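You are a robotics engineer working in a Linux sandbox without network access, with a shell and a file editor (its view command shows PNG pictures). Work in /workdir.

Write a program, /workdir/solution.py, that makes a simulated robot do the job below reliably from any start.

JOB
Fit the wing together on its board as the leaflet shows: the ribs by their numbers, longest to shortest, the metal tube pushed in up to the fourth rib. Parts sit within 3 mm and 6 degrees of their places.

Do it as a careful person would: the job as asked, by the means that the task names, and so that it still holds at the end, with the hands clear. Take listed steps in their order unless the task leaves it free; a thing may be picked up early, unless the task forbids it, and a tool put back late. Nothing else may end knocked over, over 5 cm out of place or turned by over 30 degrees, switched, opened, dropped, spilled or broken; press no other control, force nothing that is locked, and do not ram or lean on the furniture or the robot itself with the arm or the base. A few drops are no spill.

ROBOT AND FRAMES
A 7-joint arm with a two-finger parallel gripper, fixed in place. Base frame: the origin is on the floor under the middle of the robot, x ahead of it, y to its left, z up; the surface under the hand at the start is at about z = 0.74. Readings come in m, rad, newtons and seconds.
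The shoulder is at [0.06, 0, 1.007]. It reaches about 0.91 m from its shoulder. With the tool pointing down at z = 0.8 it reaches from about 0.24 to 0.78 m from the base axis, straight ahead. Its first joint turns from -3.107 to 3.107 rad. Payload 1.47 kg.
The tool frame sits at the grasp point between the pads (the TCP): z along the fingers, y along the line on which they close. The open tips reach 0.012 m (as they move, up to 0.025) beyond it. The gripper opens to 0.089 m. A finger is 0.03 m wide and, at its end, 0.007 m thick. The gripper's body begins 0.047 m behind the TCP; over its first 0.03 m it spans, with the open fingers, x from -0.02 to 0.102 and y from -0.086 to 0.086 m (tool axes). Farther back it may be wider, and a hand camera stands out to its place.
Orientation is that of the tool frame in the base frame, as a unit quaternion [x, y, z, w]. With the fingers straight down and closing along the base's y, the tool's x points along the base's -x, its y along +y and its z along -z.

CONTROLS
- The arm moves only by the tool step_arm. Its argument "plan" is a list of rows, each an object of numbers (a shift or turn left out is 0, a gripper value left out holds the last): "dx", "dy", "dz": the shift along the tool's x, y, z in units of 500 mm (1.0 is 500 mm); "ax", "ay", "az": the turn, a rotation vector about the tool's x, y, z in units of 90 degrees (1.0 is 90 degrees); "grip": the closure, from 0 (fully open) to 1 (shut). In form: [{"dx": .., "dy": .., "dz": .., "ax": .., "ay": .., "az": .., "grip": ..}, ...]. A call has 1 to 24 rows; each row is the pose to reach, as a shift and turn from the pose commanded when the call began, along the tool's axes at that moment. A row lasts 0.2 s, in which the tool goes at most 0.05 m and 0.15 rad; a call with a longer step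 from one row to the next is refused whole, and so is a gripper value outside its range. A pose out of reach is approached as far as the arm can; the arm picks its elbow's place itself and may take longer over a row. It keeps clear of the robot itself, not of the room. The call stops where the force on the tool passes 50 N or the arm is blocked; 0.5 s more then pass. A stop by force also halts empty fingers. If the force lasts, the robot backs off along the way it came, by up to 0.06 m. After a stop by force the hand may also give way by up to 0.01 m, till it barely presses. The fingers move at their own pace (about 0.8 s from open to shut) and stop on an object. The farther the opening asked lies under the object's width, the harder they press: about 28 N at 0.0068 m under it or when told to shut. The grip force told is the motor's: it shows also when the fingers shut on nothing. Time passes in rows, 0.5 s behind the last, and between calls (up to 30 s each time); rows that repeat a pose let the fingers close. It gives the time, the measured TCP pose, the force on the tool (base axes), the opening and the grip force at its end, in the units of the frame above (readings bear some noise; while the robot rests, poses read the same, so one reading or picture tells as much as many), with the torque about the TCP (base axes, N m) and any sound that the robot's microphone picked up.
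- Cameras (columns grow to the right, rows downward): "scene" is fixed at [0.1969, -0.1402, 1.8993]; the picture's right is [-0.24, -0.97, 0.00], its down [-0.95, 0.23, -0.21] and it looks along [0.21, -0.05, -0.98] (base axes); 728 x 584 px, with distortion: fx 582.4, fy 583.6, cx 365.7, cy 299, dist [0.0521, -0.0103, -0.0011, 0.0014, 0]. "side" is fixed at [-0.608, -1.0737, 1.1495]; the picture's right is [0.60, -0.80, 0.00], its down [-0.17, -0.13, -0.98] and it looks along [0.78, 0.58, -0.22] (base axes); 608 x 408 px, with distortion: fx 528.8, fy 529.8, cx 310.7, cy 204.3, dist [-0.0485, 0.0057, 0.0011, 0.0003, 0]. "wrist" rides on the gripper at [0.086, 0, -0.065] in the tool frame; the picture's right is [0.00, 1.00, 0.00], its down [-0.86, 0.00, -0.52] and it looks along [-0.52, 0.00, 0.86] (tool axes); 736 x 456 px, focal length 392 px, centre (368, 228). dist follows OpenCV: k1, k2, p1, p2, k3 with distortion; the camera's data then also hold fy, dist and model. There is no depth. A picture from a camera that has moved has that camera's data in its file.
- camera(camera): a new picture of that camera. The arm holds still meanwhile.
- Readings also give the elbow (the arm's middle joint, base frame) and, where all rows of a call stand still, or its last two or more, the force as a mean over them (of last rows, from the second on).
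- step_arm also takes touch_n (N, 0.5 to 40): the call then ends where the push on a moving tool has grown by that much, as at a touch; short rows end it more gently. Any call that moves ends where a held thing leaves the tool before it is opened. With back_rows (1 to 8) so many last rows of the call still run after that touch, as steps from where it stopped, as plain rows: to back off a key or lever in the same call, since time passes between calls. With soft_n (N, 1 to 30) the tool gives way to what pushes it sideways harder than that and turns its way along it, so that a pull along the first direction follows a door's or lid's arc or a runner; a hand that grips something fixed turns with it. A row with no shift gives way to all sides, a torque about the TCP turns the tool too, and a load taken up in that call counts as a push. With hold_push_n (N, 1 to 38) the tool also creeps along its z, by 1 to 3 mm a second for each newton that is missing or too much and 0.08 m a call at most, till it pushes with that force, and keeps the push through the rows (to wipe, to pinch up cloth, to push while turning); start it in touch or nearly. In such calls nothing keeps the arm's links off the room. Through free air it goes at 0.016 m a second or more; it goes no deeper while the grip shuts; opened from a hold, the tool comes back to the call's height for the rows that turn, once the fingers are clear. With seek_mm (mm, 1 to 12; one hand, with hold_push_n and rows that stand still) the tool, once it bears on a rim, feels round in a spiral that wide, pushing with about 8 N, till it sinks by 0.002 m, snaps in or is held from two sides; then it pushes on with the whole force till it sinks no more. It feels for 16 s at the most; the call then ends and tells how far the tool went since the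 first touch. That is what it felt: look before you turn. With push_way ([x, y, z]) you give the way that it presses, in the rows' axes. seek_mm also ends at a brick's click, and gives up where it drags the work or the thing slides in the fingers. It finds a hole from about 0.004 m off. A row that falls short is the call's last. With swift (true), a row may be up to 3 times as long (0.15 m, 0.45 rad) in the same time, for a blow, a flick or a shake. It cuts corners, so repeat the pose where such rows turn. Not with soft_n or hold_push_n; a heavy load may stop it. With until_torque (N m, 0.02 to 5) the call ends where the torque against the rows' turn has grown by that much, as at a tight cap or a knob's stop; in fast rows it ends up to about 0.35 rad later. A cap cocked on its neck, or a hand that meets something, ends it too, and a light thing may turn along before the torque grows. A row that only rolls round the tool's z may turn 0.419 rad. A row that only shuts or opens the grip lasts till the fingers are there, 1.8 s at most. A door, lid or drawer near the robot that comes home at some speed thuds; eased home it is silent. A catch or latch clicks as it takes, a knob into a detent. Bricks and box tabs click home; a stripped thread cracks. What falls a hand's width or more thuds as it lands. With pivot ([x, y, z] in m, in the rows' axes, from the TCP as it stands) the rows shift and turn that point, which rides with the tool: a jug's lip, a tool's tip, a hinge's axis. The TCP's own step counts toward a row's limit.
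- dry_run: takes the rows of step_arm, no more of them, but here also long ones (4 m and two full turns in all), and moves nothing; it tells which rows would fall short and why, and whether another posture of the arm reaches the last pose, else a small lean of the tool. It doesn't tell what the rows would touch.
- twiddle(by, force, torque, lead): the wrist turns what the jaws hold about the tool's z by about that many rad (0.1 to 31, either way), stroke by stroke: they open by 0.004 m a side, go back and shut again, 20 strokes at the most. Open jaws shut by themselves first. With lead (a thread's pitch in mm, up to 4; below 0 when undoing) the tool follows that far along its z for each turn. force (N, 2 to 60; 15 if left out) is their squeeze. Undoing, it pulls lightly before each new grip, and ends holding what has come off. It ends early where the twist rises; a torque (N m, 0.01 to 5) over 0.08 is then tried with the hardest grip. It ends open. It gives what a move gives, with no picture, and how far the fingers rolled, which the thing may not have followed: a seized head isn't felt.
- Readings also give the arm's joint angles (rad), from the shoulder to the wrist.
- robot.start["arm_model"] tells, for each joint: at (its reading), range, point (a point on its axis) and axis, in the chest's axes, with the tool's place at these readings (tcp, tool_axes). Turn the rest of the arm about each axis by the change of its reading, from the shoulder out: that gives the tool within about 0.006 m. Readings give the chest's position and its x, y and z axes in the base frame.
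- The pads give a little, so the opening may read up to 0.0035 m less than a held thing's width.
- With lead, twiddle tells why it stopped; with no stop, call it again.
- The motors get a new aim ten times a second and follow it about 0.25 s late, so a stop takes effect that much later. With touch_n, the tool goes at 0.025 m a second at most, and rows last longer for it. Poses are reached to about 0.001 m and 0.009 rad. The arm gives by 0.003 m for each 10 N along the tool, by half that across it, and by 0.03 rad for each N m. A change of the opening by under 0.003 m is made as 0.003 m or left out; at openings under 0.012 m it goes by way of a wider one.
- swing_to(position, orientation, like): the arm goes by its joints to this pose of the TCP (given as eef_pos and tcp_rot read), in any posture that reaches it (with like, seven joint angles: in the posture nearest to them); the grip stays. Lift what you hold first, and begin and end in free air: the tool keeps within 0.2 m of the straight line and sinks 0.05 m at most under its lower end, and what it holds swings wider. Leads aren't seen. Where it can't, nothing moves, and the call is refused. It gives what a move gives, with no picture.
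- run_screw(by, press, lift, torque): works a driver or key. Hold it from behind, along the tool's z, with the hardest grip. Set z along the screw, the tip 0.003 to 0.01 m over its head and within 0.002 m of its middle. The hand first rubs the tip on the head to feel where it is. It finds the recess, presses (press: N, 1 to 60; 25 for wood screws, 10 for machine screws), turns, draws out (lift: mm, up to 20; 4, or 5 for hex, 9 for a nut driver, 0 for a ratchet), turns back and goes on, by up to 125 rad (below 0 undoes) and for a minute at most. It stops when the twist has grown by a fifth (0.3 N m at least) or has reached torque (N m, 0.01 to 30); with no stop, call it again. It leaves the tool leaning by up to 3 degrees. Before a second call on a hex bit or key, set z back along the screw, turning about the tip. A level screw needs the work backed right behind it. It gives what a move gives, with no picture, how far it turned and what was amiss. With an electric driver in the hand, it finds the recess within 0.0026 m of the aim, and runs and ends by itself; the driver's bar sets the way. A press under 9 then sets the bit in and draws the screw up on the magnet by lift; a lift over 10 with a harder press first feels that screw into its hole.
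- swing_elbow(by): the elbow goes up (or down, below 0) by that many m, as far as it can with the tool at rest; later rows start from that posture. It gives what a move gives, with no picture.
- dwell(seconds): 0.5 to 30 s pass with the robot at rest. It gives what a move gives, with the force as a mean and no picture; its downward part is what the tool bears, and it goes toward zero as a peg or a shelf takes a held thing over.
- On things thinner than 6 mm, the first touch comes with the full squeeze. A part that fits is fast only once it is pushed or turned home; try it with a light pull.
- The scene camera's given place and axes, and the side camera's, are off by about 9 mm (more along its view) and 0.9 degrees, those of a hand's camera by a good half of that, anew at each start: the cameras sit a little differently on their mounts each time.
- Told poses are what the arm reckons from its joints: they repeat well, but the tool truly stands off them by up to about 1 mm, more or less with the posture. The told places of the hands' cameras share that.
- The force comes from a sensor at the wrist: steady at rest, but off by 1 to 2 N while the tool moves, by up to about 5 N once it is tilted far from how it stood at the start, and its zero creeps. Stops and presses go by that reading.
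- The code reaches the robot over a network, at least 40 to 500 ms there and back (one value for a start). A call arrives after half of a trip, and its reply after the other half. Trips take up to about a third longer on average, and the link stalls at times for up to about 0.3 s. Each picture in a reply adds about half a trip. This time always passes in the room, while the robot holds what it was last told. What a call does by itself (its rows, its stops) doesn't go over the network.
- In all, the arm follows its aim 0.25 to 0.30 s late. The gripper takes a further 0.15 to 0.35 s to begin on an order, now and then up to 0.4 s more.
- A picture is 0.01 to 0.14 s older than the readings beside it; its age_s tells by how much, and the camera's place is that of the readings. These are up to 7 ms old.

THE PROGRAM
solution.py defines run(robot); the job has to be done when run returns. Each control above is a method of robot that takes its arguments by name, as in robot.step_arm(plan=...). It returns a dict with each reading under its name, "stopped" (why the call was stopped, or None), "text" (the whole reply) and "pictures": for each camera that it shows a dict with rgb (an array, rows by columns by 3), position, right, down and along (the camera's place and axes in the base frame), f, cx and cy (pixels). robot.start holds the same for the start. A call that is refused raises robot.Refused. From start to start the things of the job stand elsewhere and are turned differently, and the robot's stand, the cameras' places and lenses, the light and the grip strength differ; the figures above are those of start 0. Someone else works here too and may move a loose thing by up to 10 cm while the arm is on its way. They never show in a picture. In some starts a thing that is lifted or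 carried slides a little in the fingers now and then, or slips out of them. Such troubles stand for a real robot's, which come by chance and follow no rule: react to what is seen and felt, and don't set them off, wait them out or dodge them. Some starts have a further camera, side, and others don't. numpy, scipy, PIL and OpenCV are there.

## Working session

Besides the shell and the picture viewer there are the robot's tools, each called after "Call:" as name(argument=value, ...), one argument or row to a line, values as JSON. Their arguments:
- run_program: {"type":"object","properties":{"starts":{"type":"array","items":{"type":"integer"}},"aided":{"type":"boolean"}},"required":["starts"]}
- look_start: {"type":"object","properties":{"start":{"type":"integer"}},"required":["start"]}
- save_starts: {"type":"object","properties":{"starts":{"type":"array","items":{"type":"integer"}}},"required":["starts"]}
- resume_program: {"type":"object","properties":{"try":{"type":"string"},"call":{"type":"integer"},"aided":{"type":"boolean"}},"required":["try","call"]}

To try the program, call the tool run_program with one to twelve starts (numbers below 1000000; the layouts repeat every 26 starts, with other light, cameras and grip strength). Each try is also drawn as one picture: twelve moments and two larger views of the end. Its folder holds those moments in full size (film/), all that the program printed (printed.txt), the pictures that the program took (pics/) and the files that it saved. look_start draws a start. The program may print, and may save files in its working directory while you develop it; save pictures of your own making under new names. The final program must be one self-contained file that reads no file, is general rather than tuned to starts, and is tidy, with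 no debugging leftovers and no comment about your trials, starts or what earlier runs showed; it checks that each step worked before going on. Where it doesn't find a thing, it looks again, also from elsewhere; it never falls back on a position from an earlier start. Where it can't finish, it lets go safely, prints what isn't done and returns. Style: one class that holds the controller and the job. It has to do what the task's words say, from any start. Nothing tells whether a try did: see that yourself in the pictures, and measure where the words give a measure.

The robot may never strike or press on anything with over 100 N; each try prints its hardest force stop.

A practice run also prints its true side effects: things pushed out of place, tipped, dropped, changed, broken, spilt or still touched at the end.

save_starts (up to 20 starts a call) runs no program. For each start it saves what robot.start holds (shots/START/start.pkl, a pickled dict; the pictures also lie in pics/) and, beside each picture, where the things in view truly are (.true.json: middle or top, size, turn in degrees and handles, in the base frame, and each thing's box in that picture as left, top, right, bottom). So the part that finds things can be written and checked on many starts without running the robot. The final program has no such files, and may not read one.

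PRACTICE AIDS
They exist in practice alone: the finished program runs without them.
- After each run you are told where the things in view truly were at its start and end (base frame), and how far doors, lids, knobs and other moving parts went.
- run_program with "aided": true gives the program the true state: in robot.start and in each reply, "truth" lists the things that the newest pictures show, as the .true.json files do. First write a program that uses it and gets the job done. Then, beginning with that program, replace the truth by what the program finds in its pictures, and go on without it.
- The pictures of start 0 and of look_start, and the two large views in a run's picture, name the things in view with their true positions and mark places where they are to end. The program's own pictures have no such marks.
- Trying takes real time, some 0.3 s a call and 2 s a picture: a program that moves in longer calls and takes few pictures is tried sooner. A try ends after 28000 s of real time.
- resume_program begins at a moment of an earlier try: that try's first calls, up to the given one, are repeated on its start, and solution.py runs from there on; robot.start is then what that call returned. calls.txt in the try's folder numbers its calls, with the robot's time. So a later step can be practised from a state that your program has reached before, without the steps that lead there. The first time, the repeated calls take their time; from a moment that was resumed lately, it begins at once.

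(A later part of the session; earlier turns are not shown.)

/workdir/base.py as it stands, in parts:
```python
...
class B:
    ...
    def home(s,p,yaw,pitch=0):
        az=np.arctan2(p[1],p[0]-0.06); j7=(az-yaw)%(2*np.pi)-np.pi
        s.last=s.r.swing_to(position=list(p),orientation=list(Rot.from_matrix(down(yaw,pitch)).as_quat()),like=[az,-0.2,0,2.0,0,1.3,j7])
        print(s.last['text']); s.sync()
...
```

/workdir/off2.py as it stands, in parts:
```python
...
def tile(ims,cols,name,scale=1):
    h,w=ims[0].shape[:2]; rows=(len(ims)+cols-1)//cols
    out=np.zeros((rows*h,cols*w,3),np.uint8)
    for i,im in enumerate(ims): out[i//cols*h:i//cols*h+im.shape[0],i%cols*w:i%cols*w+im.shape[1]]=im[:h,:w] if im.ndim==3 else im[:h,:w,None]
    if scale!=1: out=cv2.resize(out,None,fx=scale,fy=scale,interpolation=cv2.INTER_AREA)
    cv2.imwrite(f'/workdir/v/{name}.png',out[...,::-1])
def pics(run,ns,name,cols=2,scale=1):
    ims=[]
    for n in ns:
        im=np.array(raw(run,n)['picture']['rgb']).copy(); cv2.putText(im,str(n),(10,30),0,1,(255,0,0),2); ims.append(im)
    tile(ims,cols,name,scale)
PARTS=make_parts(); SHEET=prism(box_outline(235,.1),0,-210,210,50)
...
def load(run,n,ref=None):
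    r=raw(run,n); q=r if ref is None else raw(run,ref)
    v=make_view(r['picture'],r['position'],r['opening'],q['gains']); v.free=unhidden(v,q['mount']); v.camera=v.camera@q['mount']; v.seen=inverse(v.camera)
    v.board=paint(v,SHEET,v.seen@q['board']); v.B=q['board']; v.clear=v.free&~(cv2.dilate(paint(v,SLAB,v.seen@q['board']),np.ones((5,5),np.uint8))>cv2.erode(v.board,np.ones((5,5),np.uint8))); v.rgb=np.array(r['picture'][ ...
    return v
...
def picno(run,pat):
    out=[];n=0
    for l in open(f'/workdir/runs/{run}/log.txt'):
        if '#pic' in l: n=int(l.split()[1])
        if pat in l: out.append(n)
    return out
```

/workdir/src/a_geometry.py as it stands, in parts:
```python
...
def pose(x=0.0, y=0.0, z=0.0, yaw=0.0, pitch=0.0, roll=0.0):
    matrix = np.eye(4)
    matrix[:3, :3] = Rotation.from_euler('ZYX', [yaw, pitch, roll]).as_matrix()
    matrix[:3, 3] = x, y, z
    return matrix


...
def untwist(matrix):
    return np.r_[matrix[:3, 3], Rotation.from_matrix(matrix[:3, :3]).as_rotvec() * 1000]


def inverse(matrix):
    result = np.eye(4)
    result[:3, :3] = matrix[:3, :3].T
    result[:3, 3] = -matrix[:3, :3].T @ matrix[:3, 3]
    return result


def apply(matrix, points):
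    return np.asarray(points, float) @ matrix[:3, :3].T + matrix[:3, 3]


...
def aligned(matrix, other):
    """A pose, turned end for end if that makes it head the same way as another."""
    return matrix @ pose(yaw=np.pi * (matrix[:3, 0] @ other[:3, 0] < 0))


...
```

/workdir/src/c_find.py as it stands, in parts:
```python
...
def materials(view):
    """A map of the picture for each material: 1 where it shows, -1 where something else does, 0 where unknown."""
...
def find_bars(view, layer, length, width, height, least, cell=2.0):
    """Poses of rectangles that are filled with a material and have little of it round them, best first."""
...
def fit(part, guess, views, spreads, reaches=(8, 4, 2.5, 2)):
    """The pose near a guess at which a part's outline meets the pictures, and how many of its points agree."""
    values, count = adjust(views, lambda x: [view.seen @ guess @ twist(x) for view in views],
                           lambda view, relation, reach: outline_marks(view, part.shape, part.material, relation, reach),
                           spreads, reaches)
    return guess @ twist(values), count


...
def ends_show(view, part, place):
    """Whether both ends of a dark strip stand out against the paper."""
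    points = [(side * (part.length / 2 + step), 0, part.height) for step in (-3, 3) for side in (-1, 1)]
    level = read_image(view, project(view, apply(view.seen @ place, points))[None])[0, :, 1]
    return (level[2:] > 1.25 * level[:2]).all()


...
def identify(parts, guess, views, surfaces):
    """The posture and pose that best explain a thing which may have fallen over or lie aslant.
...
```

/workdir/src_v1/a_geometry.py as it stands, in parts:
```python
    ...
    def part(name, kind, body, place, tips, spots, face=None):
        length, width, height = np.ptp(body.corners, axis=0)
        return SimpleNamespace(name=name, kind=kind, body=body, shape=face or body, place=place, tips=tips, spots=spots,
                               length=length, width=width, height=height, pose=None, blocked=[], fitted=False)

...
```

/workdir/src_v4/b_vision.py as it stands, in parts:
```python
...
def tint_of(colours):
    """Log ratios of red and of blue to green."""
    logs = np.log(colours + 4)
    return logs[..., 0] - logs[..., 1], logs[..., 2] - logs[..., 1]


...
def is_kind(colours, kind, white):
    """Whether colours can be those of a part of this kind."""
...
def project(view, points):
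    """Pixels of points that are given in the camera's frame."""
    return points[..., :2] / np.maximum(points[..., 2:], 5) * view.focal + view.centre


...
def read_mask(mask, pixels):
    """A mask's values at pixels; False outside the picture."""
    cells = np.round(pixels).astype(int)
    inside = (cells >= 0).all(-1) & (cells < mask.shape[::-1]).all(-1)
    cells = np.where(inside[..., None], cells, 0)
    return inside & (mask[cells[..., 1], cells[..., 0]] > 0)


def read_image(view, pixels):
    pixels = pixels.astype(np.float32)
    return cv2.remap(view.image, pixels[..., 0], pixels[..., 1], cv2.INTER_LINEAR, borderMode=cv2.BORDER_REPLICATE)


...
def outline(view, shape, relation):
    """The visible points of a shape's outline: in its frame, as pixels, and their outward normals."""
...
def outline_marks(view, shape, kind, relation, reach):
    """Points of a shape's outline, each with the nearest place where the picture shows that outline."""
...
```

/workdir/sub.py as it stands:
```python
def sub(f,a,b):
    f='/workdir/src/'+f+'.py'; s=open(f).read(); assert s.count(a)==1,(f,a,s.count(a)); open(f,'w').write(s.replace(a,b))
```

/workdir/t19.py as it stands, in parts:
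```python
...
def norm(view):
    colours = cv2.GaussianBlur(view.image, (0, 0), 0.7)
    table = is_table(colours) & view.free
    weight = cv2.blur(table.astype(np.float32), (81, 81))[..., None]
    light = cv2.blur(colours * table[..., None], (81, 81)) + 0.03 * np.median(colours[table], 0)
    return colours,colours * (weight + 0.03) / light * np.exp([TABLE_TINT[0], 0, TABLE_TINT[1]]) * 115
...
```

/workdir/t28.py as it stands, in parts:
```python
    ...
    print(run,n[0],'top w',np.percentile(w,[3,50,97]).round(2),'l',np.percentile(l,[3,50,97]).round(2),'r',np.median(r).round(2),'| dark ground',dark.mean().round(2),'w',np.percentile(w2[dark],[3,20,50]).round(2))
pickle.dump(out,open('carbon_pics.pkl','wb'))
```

```bash
cd /workdir && cat > t30.py <<'EOF'
from off2 import *
L=pickle.load(open('carbon_pics.pkl','rb')); C=PARTS[12]; ims=[]
for run,n in L:
    v=load(run,n); home=v.B@C.place
    X,Y=np.meshgrid(np.arange(-195,195,.5),np.arange(-12,12,.5))
    p=project(v,apply(v.seen@home,np.dstack([X,Y,0*X+9]))); im=read_image(v,p)
    im=np.clip(im*200/v.white,0,255).astype(np.uint8)
    r,b=tint_of(cv2.blur(read_image(v,p),(3,3))); 
    cv2.putText(im,run[1:3]+'/'+run[9:],(300,12),0,.4,(0,0,255),1)
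    im[:6,70]=im[:6,710]=(255,0,0)
    ims.append(im)
tile(ims,2,'a')
EOF
python t30.py
```

```text
(no output)
```

View /workdir/v/a.png

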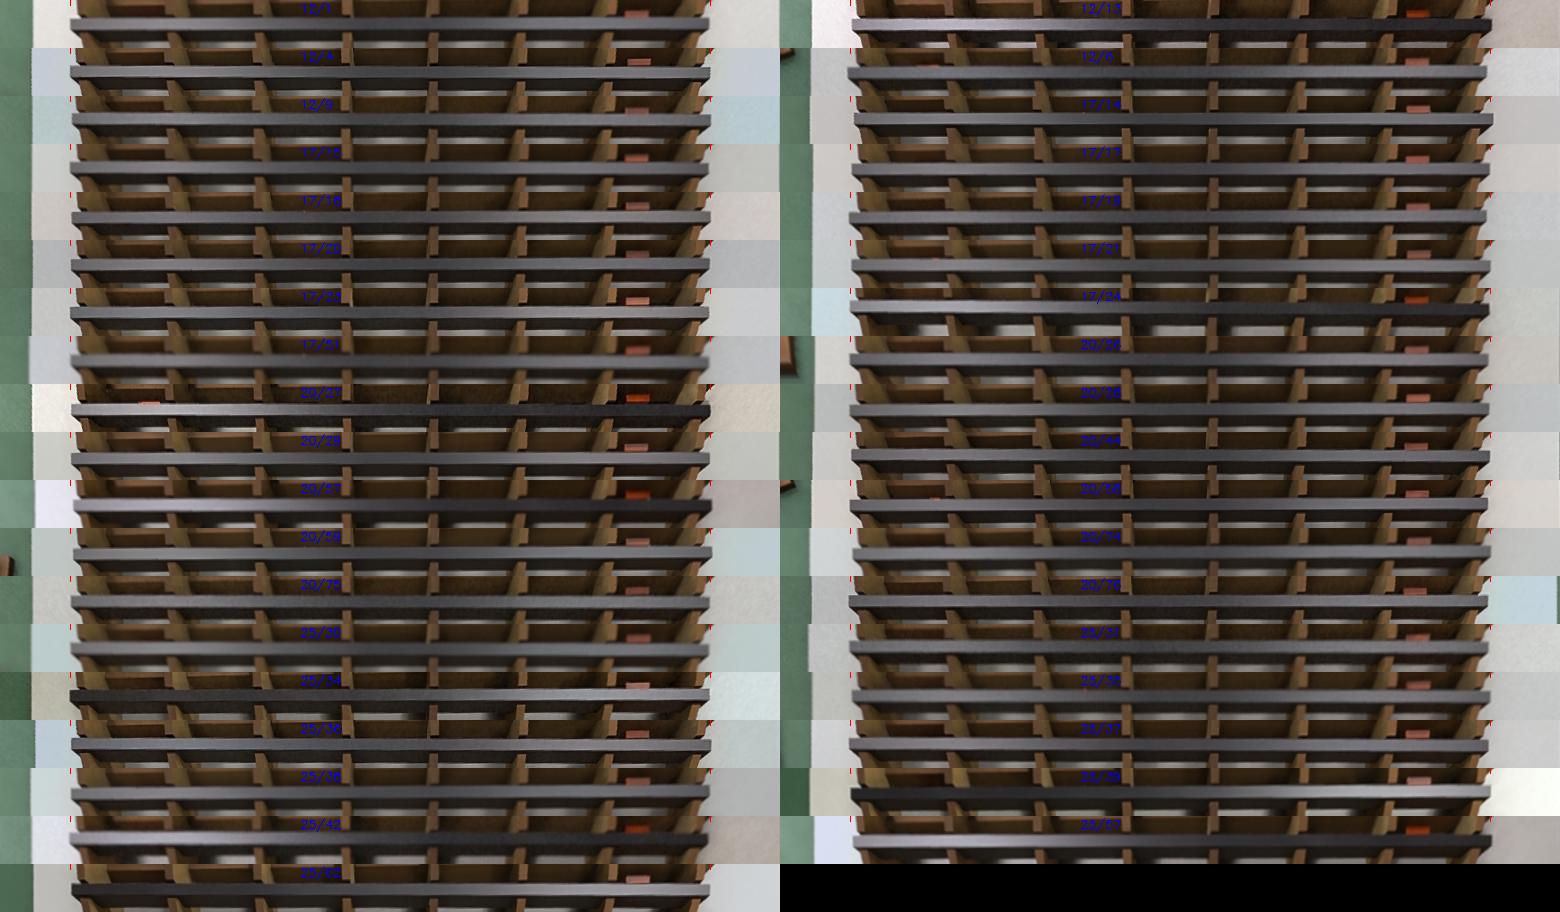

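```bash
cd /workdir && grep -v '^   ' runs/025_start42/log.txt | grep -A40 'inspected carbon' | head -50 | cut -c1-170; python -c "
from off2 import *
pics('025_start42',[69,70,71,72],'a',2,1.1)
"
```

```text
[649] inspected carbon spar [ -3.5  -0.   -1.9  -0.  -32.3  -1.6] 51 8.0
[649] TROUBLE carbon spar it does not sit in its place
[652] ===== carbon spar
[658] guesses [(1.48, array([470., 283.]))]
[673] identified carbon spar 0 [472.9 283.  771.1] ypr[-45.   -1.3  -0. ] 0.4
[673] grip 7.29 [ 0.   0.  26.7] ypr[  0.   0. 180.] [472.4 283.4 797.8] ypr[-45.   -1.3 180. ] 6.0
[682] hover [-0.   0.1 -0.   0.   0.   1. ] 162
[693] board [-0.59 -0.2   0.11 -0.09  0.1   0.05] 74
[693] in hand [-0.    0.23 -0.   -0.    0.    0.85] 35
[698] lowered [ 0.6 -0.5 -2.2  2.9  6.1  2.7]
[709] board [-0.06  0.02  0.07  0.04  0.    0.28] 327
[709] inspected carbon spar [-3.7  0.   0.1 -0.  -4.1 -0.7] 74 3.8
[709] TROUBLE carbon spar it does not sit in its place
[712] ===== carbon spar
[718] guesses [(1.48, array([439., 314.]))]
[732] identified carbon spar 0 [442.8 314.5 771. ] ypr[134.7   0.8   0. ] 0.4
[739] guesses []
[746] guesses []
[754] guesses [(1.67, array([423., 334.]))]
[770] identified carbon spar 0 [417.1 340.5 773.7] ypr[134.7  -1.3   0. ] 0.57
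[770] grip 6.04 [ 0.   0.  26.7] ypr[  0.   0. 180.] [417.5 340.1 800.4] ypr[134.7  -1.3 180. ] 6.0
[779] hover [ 0.   0.1 -0.   0.  -0.   0.5] 139
[794] board [-0.78 -0.21  0.11 -0.09  0.1  -0.09] 79
[794] in hand [-0.    0.21 -0.   -0.    0.    0.63] 39
[799] lowered [ 0.4 -0.2 -4.7 -1.4 -6.7 -3.2]
[809] board [-0.04  0.12  0.13  0.05 -0.   -0.01] 323
[809] inspected carbon spar [ -3.2  -0.   -2.2   0.  -29.8  -1.4] 41 7.7
[809] TROUBLE carbon spar it does not sit in its place
[812] ===== carbon spar
[818] guesses [(1.49, array([470., 283.]))]
[832] identified carbon spar 0 [472.6 283.8 770.2] ypr[135.   1.   0.] 0.4
[839] guesses []
[846] guesses []
[854] guesses [(1.7, array([439., 318.]))]
[870] identified carbon spar 0 [441.9 314.5 764.9] ypr[135.1  -1.9  -0. ] 0.46
[870] grip 6.67 [ 0.   0.  26.7] ypr[  0.   0. 180.] [442.5 313.9 791.5] ypr[135.1  -1.9 180. ] 6.0
[879] hover [-0.   0.1  0.  -0.   0.   0.6] 153
[896] board [-0.7  -0.33  0.12 -0.09  0.1   0.08] 78
[896] in hand [ 0.    0.21  0.   -0.   -0.   -0.17] 19
[901] lowered [-0.4 -0.2  3.1  2.1  2.7 -0.6]
[911] board [ 0.45  0.16  0.08  0.05 -0.01  0.17] 330
[911] inspected carbon spar [ -3.5  -0.   -2.4   0.  -34.4  -1.7] 39 8.8
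[911] TROUBLE carbon spar it does not sit in its place
[914] ===== carbon spar
[920] guesses [(1.53, array([471., 282.]))]
[934] identified carbon spar 0 [467.5 289.2 773.9] ypr[-45.   -2.7  -0. ] 0.43
[934] grip 8.75 [ 0.   0.  26.7] ypr[  0.   0. 180.] [466.6 290.1 800.5] ypr[-45.   -2.7 180. ] 6.0
[943] hover [-0.   0.3 -0.   0.   0.   2.3] 164
[947] TROUBLE carbon spar the fingers did not get round it
[950] ===== carbon spar
```

View /workdir/v/a.png

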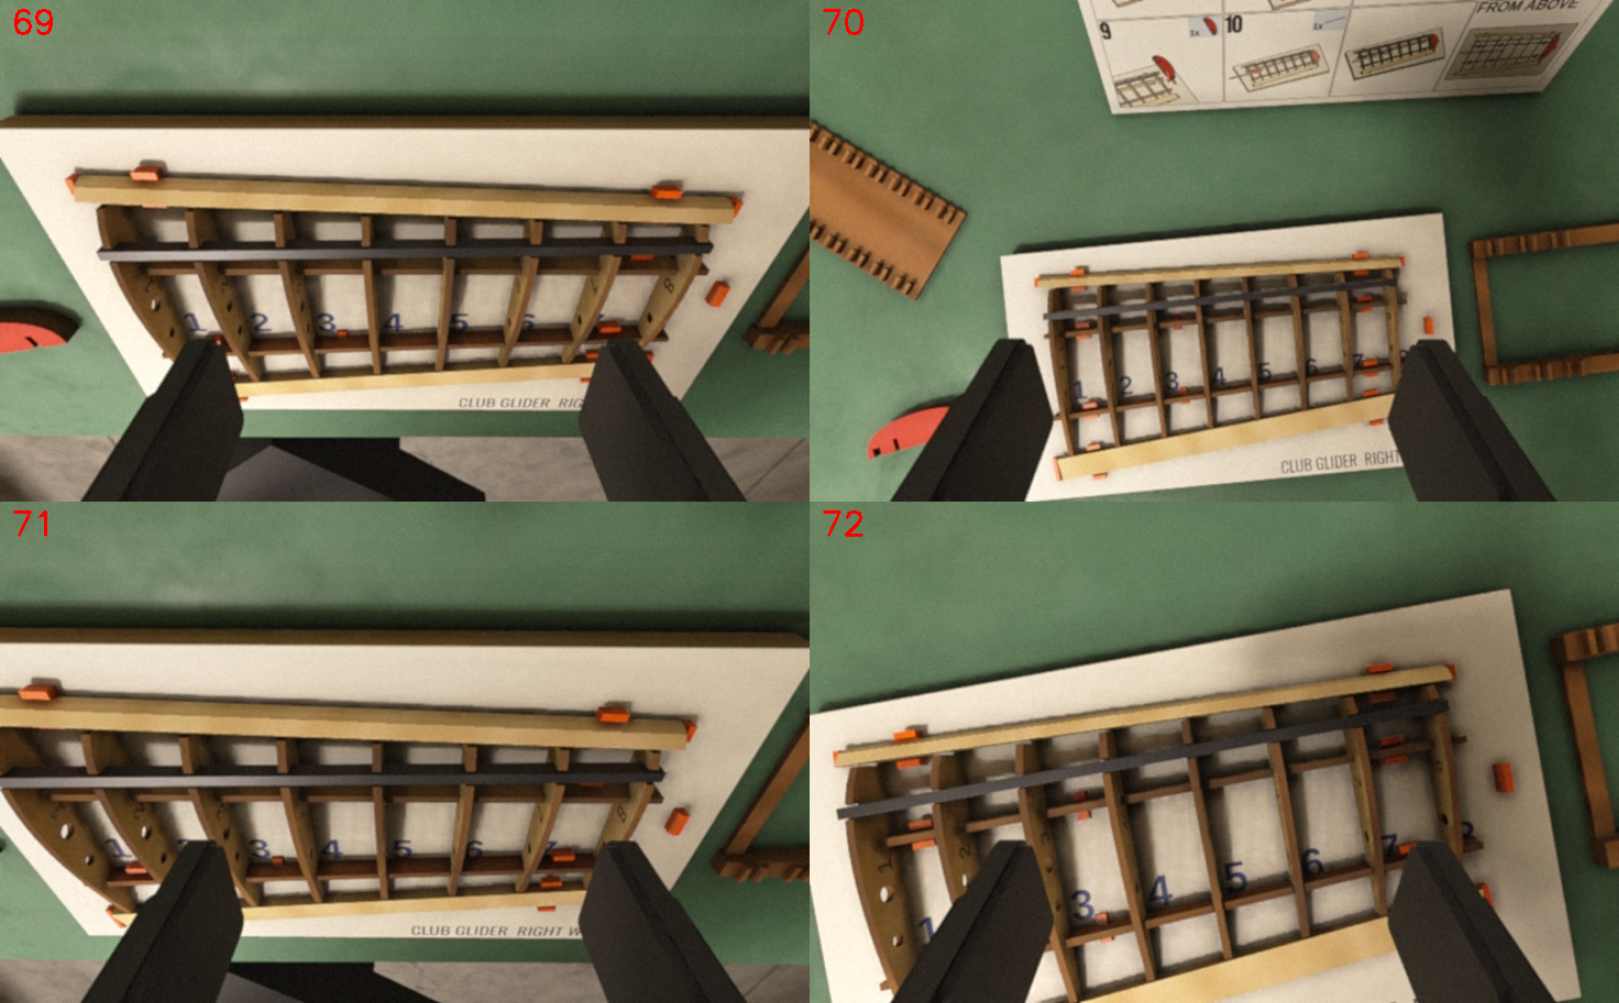

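```bash
cd /workdir && cp -r src src_v5 && python - <<'EOF'
from sub import sub
sub('b_vision', """        return (red > -0.1) & (red - blue < 0.2) & (colours[..., 1] < 0.55 * white)
""", """        level = colours[..., 1] / white
        return (red > -0.1) & (red - blue < np.interp(level, (0.15, 0.3), (0.2, 0.08))) & (level < 0.7)
""")
sub('b_vision', """    elif kind == 'face':
        ground = ~body
""", """    elif kind in ('face', 'carbon'):
        ground = ~body
""")
sub('b_vision', """        if kind in ('carbon', 'tube'):
""", """        if kind == 'tube':
""")
sub('c_find', '''def ends_show(view, part, place):
    """Whether both ends of a dark strip stand out against the paper."""
    points = [(side * (part.length / 2 + step), 0, part.height) for step in (-3, 3) for side in (-1, 1)]
    level = read_image(view, project(view, apply(view.seen @ place, points))[None])[0, :, 1]
    return (level[2:] > 1.25 * level[:2]).all()
''', '''def between_ends(view, part, place):
    """A strip's pose, moved along its length till it lies between the places where its even top face ends."""
    along = np.arange(-part.length / 2 - 60, part.length / 2 + 60.1, 0.25)
    pixels = project(view, apply(view.seen @ place, np.outer(along, (1, 0, 0)) + (0, 0, part.height)))
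    colours = cv2.blur(read_image(view, pixels[None]), (5, 1))[0]
    steps = np.linalg.norm(np.roll(colours, 5, 0) - np.roll(colours, -5, 0), axis=1) / (colours[:, 1] + 20)
    steps *= read_mask(view.free, pixels)
    span, unlike = round(part.length * 4), np.cumsum(~is_kind(colours, part.kind, 1.4 * view.white))
    scores = np.sqrt(steps[span:]) + np.sqrt(steps[:-span]) - (unlike[span:] - unlike[:-span]) / 30
    return place @ pose(along[scores[5:-5].argmax() + 5] + part.length / 2)
''')
EOF
cat > t31.py <<'EOF'
from off2 import *
L=pickle.load(open('carbon_pics.pkl','rb')); C=PARTS[12]; ims=[]
for run,n in L:
    v=load(run,n); home=v.B@C.place
    p,c=fit(C,home,[v],[0.01,0.3,3,0.01,20,3]); 
    e=[apply(inverse(home),between_ends(v,C,p@pose(s))[:3,3])[0].round(1) for s in (0,-30,25)]
    err=np.linalg.norm(apply(p,C.body.corners)-apply(home,C.body.corners),axis=1).max()
    p2,c2=fit(C,home@pose(0,0,3,0,0.02),[v],[0.01,0.3,3,0.01,20,3]); 
    print(run,n,untwist(inverse(home)@p)[[1,2,4,5]].round(1),c,len(outline(v,C.shape,v.seen@p)[0]),round(err,1),np.array(e),'|',untwist(inverse(home)@p2)[[2,4]].round(1),c2)
EOF
python t31.py
```

```text
012_start1 63 [-0.2  0.   1.3 -2.5] 134 274 0.6 [-0.3 -0.3 -0.3] | [0.  1.2] 134
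012_start13 59 [-0.1 -0.3 -2.5  0.6] 91 274 0.7 [0. 0. 0.] | [-0.3 -2.5] 89
012_start4 59 [0.1 0.1 1.5 0.7] 142 274 0.3 [-0.2 -0.2 -0.2] | [0.1 1.3] 140
012_start6 62 [-0.1 -0.1  4.9 -5.7] 125 274 1.3 [-0.8 -0.8 -0.8] | [0.  6.2] 129
012_start9 65 [-0.1  0.3 -0.1  2.4] 133 274 0.6 [0.3 0.3 0.3] | [0.4 0.6] 134
017_start14 60 [ 0.1  1.  -2.4  1.9] 139 274 1.4 [35.7  1.3 35.7] | [ 1.1 -1.8] 139
017_start15 60 [-0.2 -0.1  3.8 -0.9] 134 274 0.7 [-0.3 -0.3 -0.3] | [-0.1  3.6] 134
017_start17 60 [ 0.  -0.5 -1.2  0.3] 136 274 0.7 [0. 0. 0.] | [-0.5 -1.5] 136
017_start18 60 [ 0.2 -0.4 -2.5  0.1] 133 274 0.8 [0.3 0.3 0.3] | [-0.4 -2.5] 133
017_start19 60 [ 0.1 -0.3  2.8 -4.5] 125 274 1.0 [-1. -1. -1.] | [-0.3  3.8] 128
017_start20 60 [-0.1 -0.2 -0.1 -1.8] 136 274 0.4 [-0.5 -0.5 -0.5] | [-0.2 -0.3] 136
017_start21 60 [ 0.2 -0.5 -0.1  1.5] 134 274 0.7 [0.3 0.3 0.3] | [-0.5 -0.2] 132
017_start23 64 [ 0.  -0.2  2.4 -2.2] 124 274 0.7 [0.5 0.5 0.5] | [-0.2  2.2] 123
017_start24 60 [-0.   2.7  5.4  0.2] 83 274 3.6 [3.2 3.2 3.2] | [2.8 6.3] 83
017_start51 66 [ 0.2 -0.5  2.4  0.9] 133 274 0.9 [0. 0. 0.] | [-0.5  2.3] 134
020_start26 60 [-0.3  0.1  3.4 -1.6] 145 274 0.7 [-0. -0. -0.] | [0.1 3.4] 145
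020_start27 61 [ 0.1 -0.9  2.4 -1.3] 93 274 1.3 [0.5 0.5 0.5] | [-0.9  2.4] 94
020_start28 60 [ 0.2 -0.6 -0.3 -2.3] 130 274 0.8 [-0.5 -0.5 -0.5] | [-0.5  0.3] 130
020_start29 60 [ 0.4 -0.9 -1.  -0.1] 130 274 1.1 [-0. -0. -0.] | [ 3.7 33.7] 36
020_start44 60 [-0.2  0.3  2.1  0.8] 134 274 0.7 [0.3 0.3 0.3] | [0.4 2.7] 133
020_start57 60 [-0.1 -0.7 -3.5  2. ] 79 274 1.4 [0.3 0.3 0.3] | [-0.6 -2.1] 78
020_start58 60 [-0.  -0.3  3.4 -5.1] 136 274 1.2 [-0. -0. -0.] | [-0.3  3.5] 136
020_start59 68 [ 0.2 -0.4 -7.6  2.1] 136 274 1.6 [0. 0. 0.] | [-0.4 -7.6] 137
020_start74 60 [-0.1 -0.3 -5.3 -0.1] 135 274 1.2 [0. 0. 0.] | [-0.3 -5.6] 134
020_start75 60 [ 0.3 -0.6  1.6  0.5] 134 274 1.0 [0. 0. 0.] | [-0.6  1.4] 135
020_start76 60 [ 0.1 -0.5  3.7 -3.4] 132 274 1.2 [-0.5 -0.5 -0.5] | [-0.4  4.2] 131
025_start30 67 [ 0.1 -0.4  2.5  0.8] 135 274 0.8 [0. 0. 0.] | [-0.3  2.3] 135
025_start31 71 [-0.3  0.6  2.9 -1. ] 133 274 1.0 [-0.5 -0.5 -0.5] | [0.6 2.4] 133
025_start34 67 [-0.2  0.5  2.1 -2.4] 87 274 0.9 [0.7 0.7 0.7] | [ 1.6 63.1] 37
025_start35 81 [-0.1 -0.2 -1.7  2.1] 134 274 0.6 [0.3 0.3 0.3] | [-0.2 -2. ] 134
025_start36 67 [ 0.1 -0.1 -0.6  2.6] 141 274 0.5 [0.5 0.5 0.5] | [-0.1 -0.8] 140
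025_start37 67 [ 0.1 -0.1  5.8 -1.1] 135 274 1.0 [-0.3 -0.3 -0.3] | [-0.1  5.6] 135
025_start38 67 [-0.1 -0.1 -1.1 -3.5] 135 274 0.6 [-0.3 -0.3 -0.3] | [-0.1 -1.3] 135
025_start39 93 [ 0.1 -0.  -2.3 -1.5] 82 274 0.5 [0.5 0.5 0.5] | [ 2. 51.] 30
025_start42 69 [-0.1  1.  -1.2  1. ] 81 274 1.2 [-2.7 -2.7 -2.7] | [ 1.1 -0.3] 82
025_start57 67 [-0.1 -0.4 -4.8  1.1] 85 274 1.2 [-0.2 -0.2 -0.2] | [-0.4 -4.7] 83
025_start62 67 [ 0.1 -0.6 -0.9  1.8] 92 274 0.8 [0.5 0.5 0.5] | [ 2.  50.8] 32
```

```bash
cd /workdir && python - <<'EOF'
from sub import sub
sub('c_find', '''    colours = cv2.blur(read_image(view, pixels[None]), (5, 1))[0]
    steps = np.linalg.norm(np.roll(colours, 5, 0) - np.roll(colours, -5, 0), axis=1) / (colours[:, 1] + 20)
    steps *= read_mask(view.free, pixels)
    span, unlike = round(part.length * 4), np.cumsum(~is_kind(colours, part.kind, 1.4 * view.white))
    scores = np.sqrt(steps[span:]) + np.sqrt(steps[:-span]) - (unlike[span:] - unlike[:-span]) / 30
    return place @ pose(along[scores[5:-5].argmax() + 5] + part.length / 2)
''', '''    colours = cv2.GaussianBlur(read_image(view, pixels[None]), (15, 1), 3)[0] / view.white
    steps = np.linalg.norm(np.gradient(colours, axis=0), axis=1) * read_mask(view.free, pixels)
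    rough, first = np.cumsum(np.maximum(steps - 0.008, 0)), np.arange(481)
    last = first + round(part.length * 4)
    scores = steps[first] + steps[last] - 0.2 * (rough[last - 10] - rough[first + 10])
    return place @ pose(along[scores.argmax()] + part.length / 2)
''')
EOF
python t31.py | awk '{$3="";print}' | cut -d'|' -f1 | sed 's/start//' | paste - - | cut -c1-200; python -c "
from off2 import *
pics('017_start24',[60],'a',1,2)"
```

```text
012_1 63  0. 1.3 -2.5] 134 274 0.6 [-0.3 -0.3 -0.3] 	012_13 59  -0.3 -2.5 0.6] 91 274 0.7 [0.5 0.5 0.5] 
012_4 59  0.1 1.5 0.7] 142 274 0.3 [0. 0. 0.] 	012_6 62  -0.1 4.9 -5.7] 125 274 1.3 [-0.8 -0.8 -0.8] 
012_9 65  0.3 -0.1 2.4] 133 274 0.6 [0.3 0.3 0.3] 	017_14 60  0.1 1. -2.4 1.9] 139 274 1.4 [0.8 0.8 0.8] 
017_15 60  -0.1 3.8 -0.9] 134 274 0.7 [-0. -0. -0.] 	017_17 60  0. -0.5 -1.2 0.3] 136 274 0.7 [0. 0. 0.] 
017_18 60  0.2 -0.4 -2.5 0.1] 133 274 0.8 [0. 0. 0.] 	017_19 60  0.1 -0.3 2.8 -4.5] 125 274 1.0 [-1. -1. -1.] 
017_20 60  -0.2 -0.1 -1.8] 136 274 0.4 [-0. -0. -0.] 	017_21 60  0.2 -0.5 -0.1 1.5] 134 274 0.7 [0.3 0.3 0.3] 
017_23 64  0. -0.2 2.4 -2.2] 124 274 0.7 [-0. -0. -0.] 	017_24 60  2.7 5.4 0.2] 83 274 3.6 [-2.2 -2.2 -2.2] 
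017_51 66  0.2 -0.5 2.4 0.9] 133 274 0.9 [0. 0. 0.] 	020_26 60  0.1 3.4 -1.6] 145 274 0.7 [-0.3 -0.3 -0.3] 
020_27 61  0.1 -0.9 2.4 -1.3] 93 274 1.3 [1. 1. 1.] 	020_28 60  0.2 -0.6 -0.3 -2.3] 130 274 0.8 [-0.5 -0.5 -0.5] 
020_29 60  0.4 -0.9 -1. -0.1] 130 274 1.1 [-0. -0. -0.] 	020_44 60  0.3 2.1 0.8] 134 274 0.7 [0.3 0.3 0.3] 
020_57 60  -0.7 -3.5 2. ] 79 274 1.4 [0.5 0.5 0.5] 	020_58 60  -0.3 3.4 -5.1] 136 274 1.2 [-0.3 -0.3 -0.3] 
020_59 68  0.2 -0.4 -7.6 2.1] 136 274 1.6 [0.3 0.3 0.3] 	020_74 60  -0.3 -5.3 -0.1] 135 274 1.2 [0. 0. 0.] 
020_75 60  0.3 -0.6 1.6 0.5] 134 274 1.0 [0. 0. 0.] 	020_76 60  0.1 -0.5 3.7 -3.4] 132 274 1.2 [-0.5 -0.5 -0.5] 
025_30 67  0.1 -0.4 2.5 0.8] 135 274 0.8 [0. 0. 0.] 	025_31 71  0.6 2.9 -1. ] 133 274 1.0 [-0.5 -0.5 -0.5] 
025_34 67  0.5 2.1 -2.4] 87 274 0.9 [-0. -0. -0.] 	025_35 81  -0.2 -1.7 2.1] 134 274 0.6 [0.3 0.3 0.3] 
025_36 67  0.1 -0.1 -0.6 2.6] 141 274 0.5 [0.3 0.3 0.3] 	025_37 67  0.1 -0.1 5.8 -1.1] 135 274 1.0 [-0. -0. -0.] 
025_38 67  -0.1 -1.1 -3.5] 135 274 0.6 [-0.3 -0.3 -0.3] 	025_39 93  0.1 -0. -2.3 -1.5] 82 274 0.5 [-0. -0. -0.] 
025_42 69  1. -1.2 1. ] 81 274 1.2 [-1.5 -1.5 -1.5] 	025_57 67  -0.4 -4.8 1.1] 85 274 1.2 [0.3 0.3 0.3] 
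025_62 67  0.1 -0.6 -0.9 1.8] 92 274 0.8 [0. 0. 0.] 	
```

View /workdir/v/a.png

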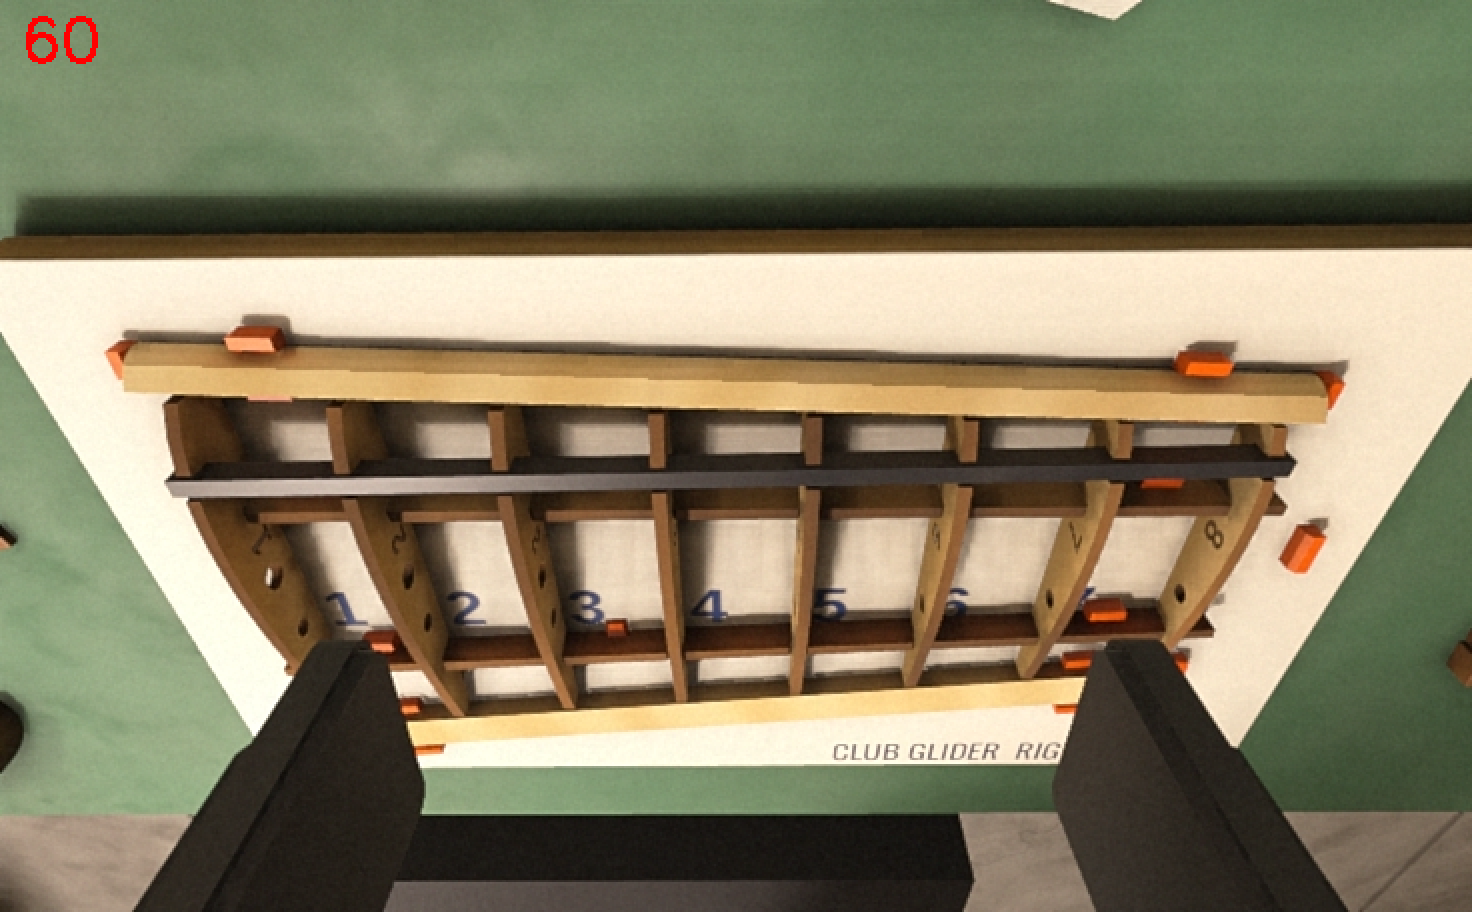

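```bash
cd /workdir && python - <<'EOF'
from sub import sub
sub('c_find', '''    rough, first = np.cumsum(np.maximum(steps - 0.008, 0)), np.arange(481)
    last = first + round(part.length * 4)
    scores = steps[first] + steps[last] - 0.2 * (rough[last - 10] - rough[first + 10])
    return place @ pose(along[scores.argmax()] + part.length / 2)
''', '''    rough, first = np.cumsum(np.maximum(steps - 0.008, 0)), np.arange(481)
    options = []
    for span in range(4 * round(part.length) - 24, 4 * round(part.length) + 25, 2):
        last = np.minimum(first + span, len(steps) - 1)
        scores = steps[first] + steps[last] - 0.2 * (rough[last - 10] - rough[first + 10])
        options.append((scores.max() - 1e-3 * abs(span / 4 - part.length), along[scores.argmax()] + span / 8))
    return place @ pose(max(options)[1])
''')
sub('c_find', "carbon=grey & (level < np.where(view.board, 0.4, 0.75)) | (level < 0.17) & (warmth < 0.4),",
 "carbon=np.where(view.board, is_kind(colours, 'carbon', 170),\n                                 grey & (level < 0.75) | (level < 0.17) & (warmth < 0.4)),")
EOF
cat > t32.py <<'EOF'
from off2 import *
import re,sys
L=pickle.load(open('carbon_pics.pkl','rb')); C=PARTS[12]
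print([float(apply(inverse(load(r,n).B@C.place),between_ends(load(r,n),C,load(r,n).B@C.place)[:3,3])[0].round(1)) for r,n in L])
ims=[]
for s in (31,34,35,36,37,38,39,42,57,62):
    run=f'025_start{s}'; n=picno(run,'identified carbon')
    if not n: print(run,'none'); continue
    n=n[0]; wide,close,above=[load(run,k) for k in (n-2,n-1,n)]; home=wide.B@C.place
    lay=materials(wide)['carbon']; ims.append(((lay+1)*127).astype(np.uint8))
    bars=find_bars(wide,lay,320,6,756,0.35)
    print(run,n,[untwist(inverse(home)@aligned(b,home))[[0,1,5]].round() for b in bars[:3]])
    if not bars: continue
    f,p,sh=identify([C],bars[0],[above,close],[760,774]); p=aligned(p,home)
    q=between_ends(close,f,p)
    print('    ',f.roll,untwist(inverse(home)@p).round(1),round(sh,2),untwist(inverse(home)@q)[0].round(1))
tile(ims[:6],3,'a',0.7)
EOF
python t32.py
```

```text
[-0.2, 0.8, -0.3, -1.5, 0.5, 1.8, -0.5, 0.2, 0.3, -1.3, 0.0, 0.2, -0.2, -0.2, -0.2, -0.8, 0.2, -0.5, 0.0, 0.0, 1.0, -0.8, 1.3, 0.5, 0.0, -1.0, -0.3, -0.8, -0.3, 0.3, 0.5, -0.7, 0.0, 0.3, -0.7, 1.0, 0.2]
025_start31 87 [array([-6., -2., -2.])]
     0.0 [ 1.9 -0.7 -0.4  0.   1.5 -0.2] 0.64 2.9
025_start34 82 [array([11., -2., -1.])]
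     0.0 [15.6 -0.5 -0.3 -0.3  2.2 -4.9] 0.52 1.1
025_start35 96 [array([ 7., -0., -1.])]
     0.0 [ 0.4 -0.1 -0.5  1.9 -2.4  1.6] 0.64 0.7
025_start36 82 [array([11., -1., -1.])]
     0.0 [ 1.7  0.  -0.3 -0.1 -1.1  1.6] 0.68 2.4
025_start37 82 [array([11., -0.,  0.])]
     0.0 [12.4 -3.1 -3.3 -0.  -0.3  3.6] 0.46 0.2
025_start38 82 [array([ 7., -1.,  1.])]
     0.0 [-1.6 -2.7 -2.6 -0.9 -0.7 -2.1] 0.46 0.6
025_start39 123 [array([ 7., -1., -1.])]
     0.0 [ 7.1  0.1  0.2 -0.1  1.  -2.5] 0.59 4.3
025_start42 72 [array([-10.,  -5.,  -0.])]
     0.0 [-0.2 -1.  -0.  -0.2  0.7 -0.2] 0.57 -0.7
025_start57 83 [array([-5., -2.,  0.])]
     0.0 [ 7.7 -0.5 -6.6  0.5 70.2  0.3] 0.44 4.7
025_start62 82 [array([11., -1.,  2.])]
     0.0 [ 0.8  0.1 -0.1 -2.   0.5  0.2] 0.63 0.8
```

View /workdir/v/a.png

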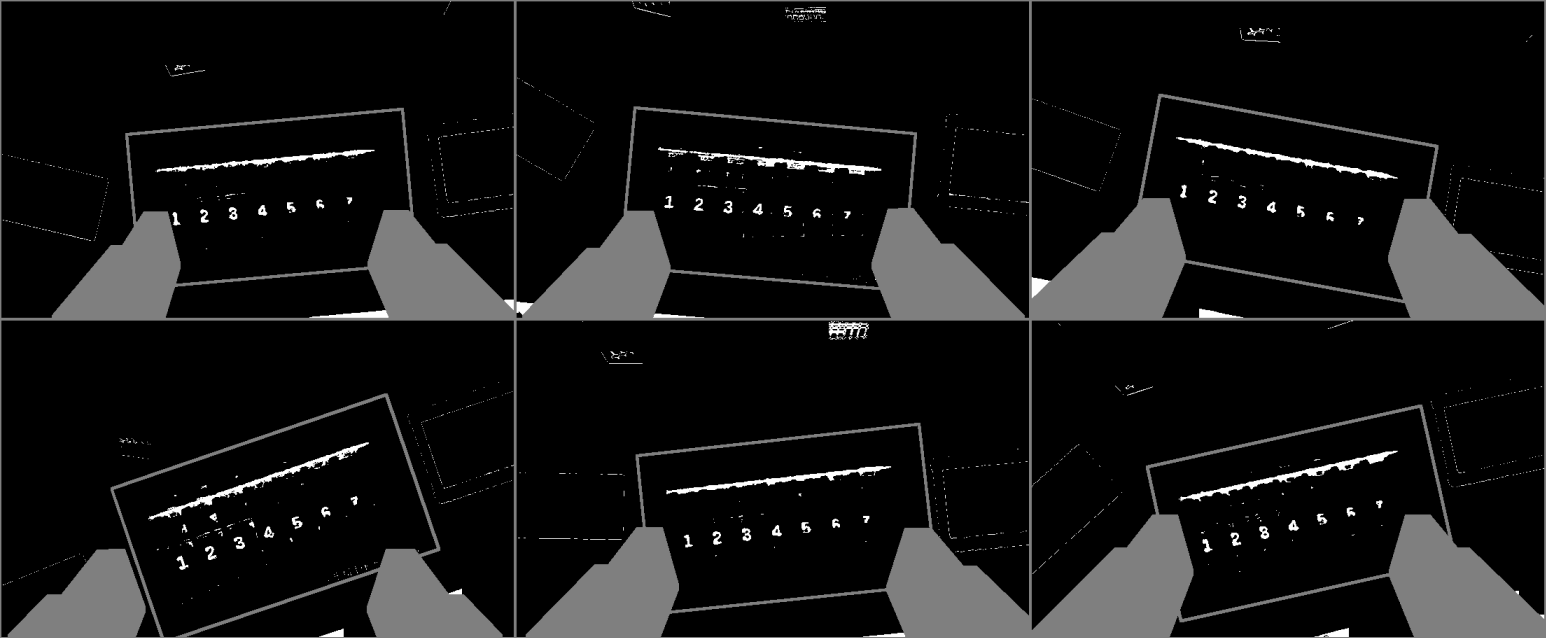

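```bash
cd /workdir && python - <<'EOF'
from sub import sub
sub('c_find', '''    options = []
    for span in range(4 * round(part.length) - 24, 4 * round(part.length) + 25, 2):
        last = np.minimum(first + span, len(steps) - 1)
        scores = steps[first] + steps[last] - 0.2 * (rough[last - 10] - rough[first + 10])
        options.append((scores.max() - 1e-3 * abs(span / 4 - part.length), along[scores.argmax()] + span / 8))
    return place @ pose(max(options)[1])
''', '''    last = first + round(part.length * 4)
    scores = steps[first] + steps[last] - 0.2 * (rough[last - 10] - rough[first + 10])
    return place @ pose(along[scores.argmax()] + part.length / 2)
''')
EOF
python t32.py | grep -v '^025' ; cat > t33.py <<'EOF'
import glob,re,os,collections,numpy as np
D=collections.defaultdict(list); I=collections.defaultdict(list)
for r in sorted(glob.glob('runs/0*_start*')):
    if r[5:8] not in ('017','020','025'): continue
    cur=None; L=[]
    for l in open(r+'/log.txt'):
        if '=====' in l:
            if L: D[cur].append((r[6:8]+'/'+r[14:],L))
            cur=l.split('=====')[1].strip(); cur='rib' if cur.startswith('rib') else cur; L=[]
        if '] lowered' in l: L.append(-float(l.split('lowered [')[1].split()[2]))
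        if '] inspected' in l and L: I[cur].append((int(l.split()[-2]),float(l.split()[-1])))
for k,v in D.items():
    print(k,len(v),'first',np.percentile([L[0] for _,L in v],[0,10,50,90,100]).round(1),'multi',[(n,L) for n,L in v if len(L)>1][:14])
    a=np.array(I[k]); 
    if len(a): print('    count',np.percentile(a[:,0],[0,3,10,50]).round(),'err',np.percentile(a[:,1],[50,90,97,100]).round(1))
EOF
python t33.py | cut -c1-900
```

```text
[-0.2, 0.8, -0.3, -1.5, 0.5, 1.5, -0.5, 0.2, 0.3, -1.3, 0.0, 0.2, -0.2, -0.2, -0.2, -0.8, 0.2, -0.5, 0.0, 0.0, 1.0, -0.8, 1.3, 0.7, 0.0, -1.0, -0.3, -0.8, -0.3, 0.3, 0.5, -0.7, 0.0, 0.3, -0.7, 1.0, 0.2]
     0.0 [ 1.9 -0.7 -0.4  0.   1.5 -0.2] 0.64 1.9
     0.0 [15.6 -0.5 -0.3 -0.3  2.2 -4.9] 0.52 1.1
     0.0 [ 0.4 -0.1 -0.5  1.9 -2.4  1.6] 0.64 0.7
     0.0 [ 1.7  0.  -0.3 -0.1 -1.1  1.6] 0.68 1.4
     0.0 [12.4 -3.1 -3.3 -0.  -0.3  3.6] 0.46 -3.1
     0.0 [-1.6 -2.7 -2.6 -0.9 -0.7 -2.1] 0.46 -2.1
     0.0 [ 7.1  0.1  0.2 -0.1  1.  -2.5] 0.59 4.6
     0.0 [-0.2 -1.  -0.  -0.2  0.7 -0.2] 0.57 -0.7
     0.0 [ 7.7 -0.5 -6.6  0.5 70.2  0.3] 0.44 7.7
     0.0 [ 0.8  0.1 -0.1 -2.   0.5  0.2] 0.63 0.8
main spar 37 first [-1.2 -0.2  0.1  0.6  8.5] multi [('17/16', [7.4, 7.3, 7.3, 7.5, 7.4, 7.4, 7.3, 7.4]), ('17/16', [8.5, 8.5, 8.2, 8.2, 8.5, 9.0, 9.0, 8.9])]
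    count [  5.  31. 257. 302.] err [  0.5   1.    7.6 336.1]
rear spar 35 first [-0.3 -0.2  0.2  0.7  1.3] multi []
    count [259. 261. 264. 277.] err [0.7 1.  1.  1.1]
leading edge 36 first [-1.4 -0.4  0.   1.4  9.3] multi [('20/62', [9.3, 9.9, 8.0, 9.9, 9.9, 8.0]), ('25/36', [6.4, 5.6, 6.2, 10.4, 6.6, 10.1]), ('25/62', [7.3, 6.2, 6.8, 7.1, 8.2, 7.7])]
    count [218. 226. 252. 257.] err [0.8 1.1 1.2 6.3]
trailing edge 34 first [0.8 1.1 1.7 2.4 3.3] multi [('17/19', [3.0, 1.2]), ('20/62', [2.9, 4.6, 4.5, 6.4, 6.9, 2.7]), ('20/75', [3.3, 4.3, 1.8])]
    count [124. 170. 209. 228.] err [0.7 0.9 1.  1.1]
rib 267 first [-1.4 -0.2  0.4  1.5  9.7] multi [('17/17', [7.4, 7.3, 8.5, 6.2, 8.1, 8.0, 8.1, 1.1]), ('17/18', [9.6, 9.1, -0.1]), ('17/18', [6.1, 7.8, 7.6, -0.7]), ('17/20', [4.0, -0.7]), ('17/24', [2.3, 2.2, 2.5, 2.3, 2.5, 2.3, 2.6, 2.3]), ('20/58', [5.9, 2.3]), ('20/59', [9.6, 3.8]), ('20/75', [7.3, 6.2, 11.3, 11.2, 11.3, 5.1]), ('20/76', [7.1, 3.0]), ('25/33', [5.0, 7.1, 1.1]), ('25/35', [5.0, 4.5, 9.2, 9.5, 9.9, 4.4]), ('25/35', [6.6, 5.9, 11.4, 9.8, 11.3, 5.7]), ('25/36', [7.0, 1.4]), ('25/36', [7.8, 1.0])]
    count [ 36.  82.  89. 118.] err [0.8 1.3 1.6 1.8]
carbon spar 59 first [-3.1 -0.5  0.1  4.9  8.5] multi [('17/14', [7.5, -0.0]), ('17/21', [7.4, 3.8]), ('20/27', [6.1, -0.1]), ('25/36', [6.2, -0.7]), ('25/39', [8.5, 4.5])]
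    count [39. 41. 73. 86.] err [1.  3.3 8.3 9.1]
tip block 30 first [ 5.4  9.   9.7 13.5 14.5] multi [('17/14', [13.9, 14.0, 13.4, 13.8, 13.3, 13.6, 13.5, 13.1]), ('17/15', [14.3, 14.3, 13.7, 14.0, 13.8, 13.8, 13.5, 9.9]), ('17/23', [14.5, 9.6]), ('20/26', [13.5, 13.9, 13.6, 13.6, 13.8, 9.9]), ('25/30', [13.1, 13.3, 13.2, 13.1, 12.7, 14.8])]
    count [  6. 106. 135. 149.] err [0.8 1.4 1.8 4. ]
```

```bash
cd /workdir && python -c "
from off2 import *
n=picno('025_start33','inspected rib 6')[0]; print(n)
ims=[]
R=PARTS[9]
for k in (n,n+2,n+3):
    v=load('025_start33',k); home=v.B@R.place
    im=np.clip(v.image*230/v.white,0,255).astype(np.uint8); im=cv2.resize(im,None,fx=1.2,fy=1.2)
    P,px,_=outline(v,R.shape,v.seen@home); _,m,_=outline_marks(v,R.shape,'rib',v.seen@home,3)
    for p in px: cv2.circle(im,tuple(np.round((p+.5)*1.2).astype(int)),0,(0,0,255),-1)
    for p in m: cv2.circle(im,tuple(np.round((p+.5)*1.2).astype(int)),1,(0,255,0),-1)
    print(len(px),len(m),v.white); ims.append(im)
ims.append(cv2.resize(((materials(v)['rib']+1)*127).astype(np.uint8),None,fx=1.2,fy=1.2))
tile(ims,2,'a')
"
```

```text
85
179 47 148.75
125 70 136.5
86 40 133.0
```

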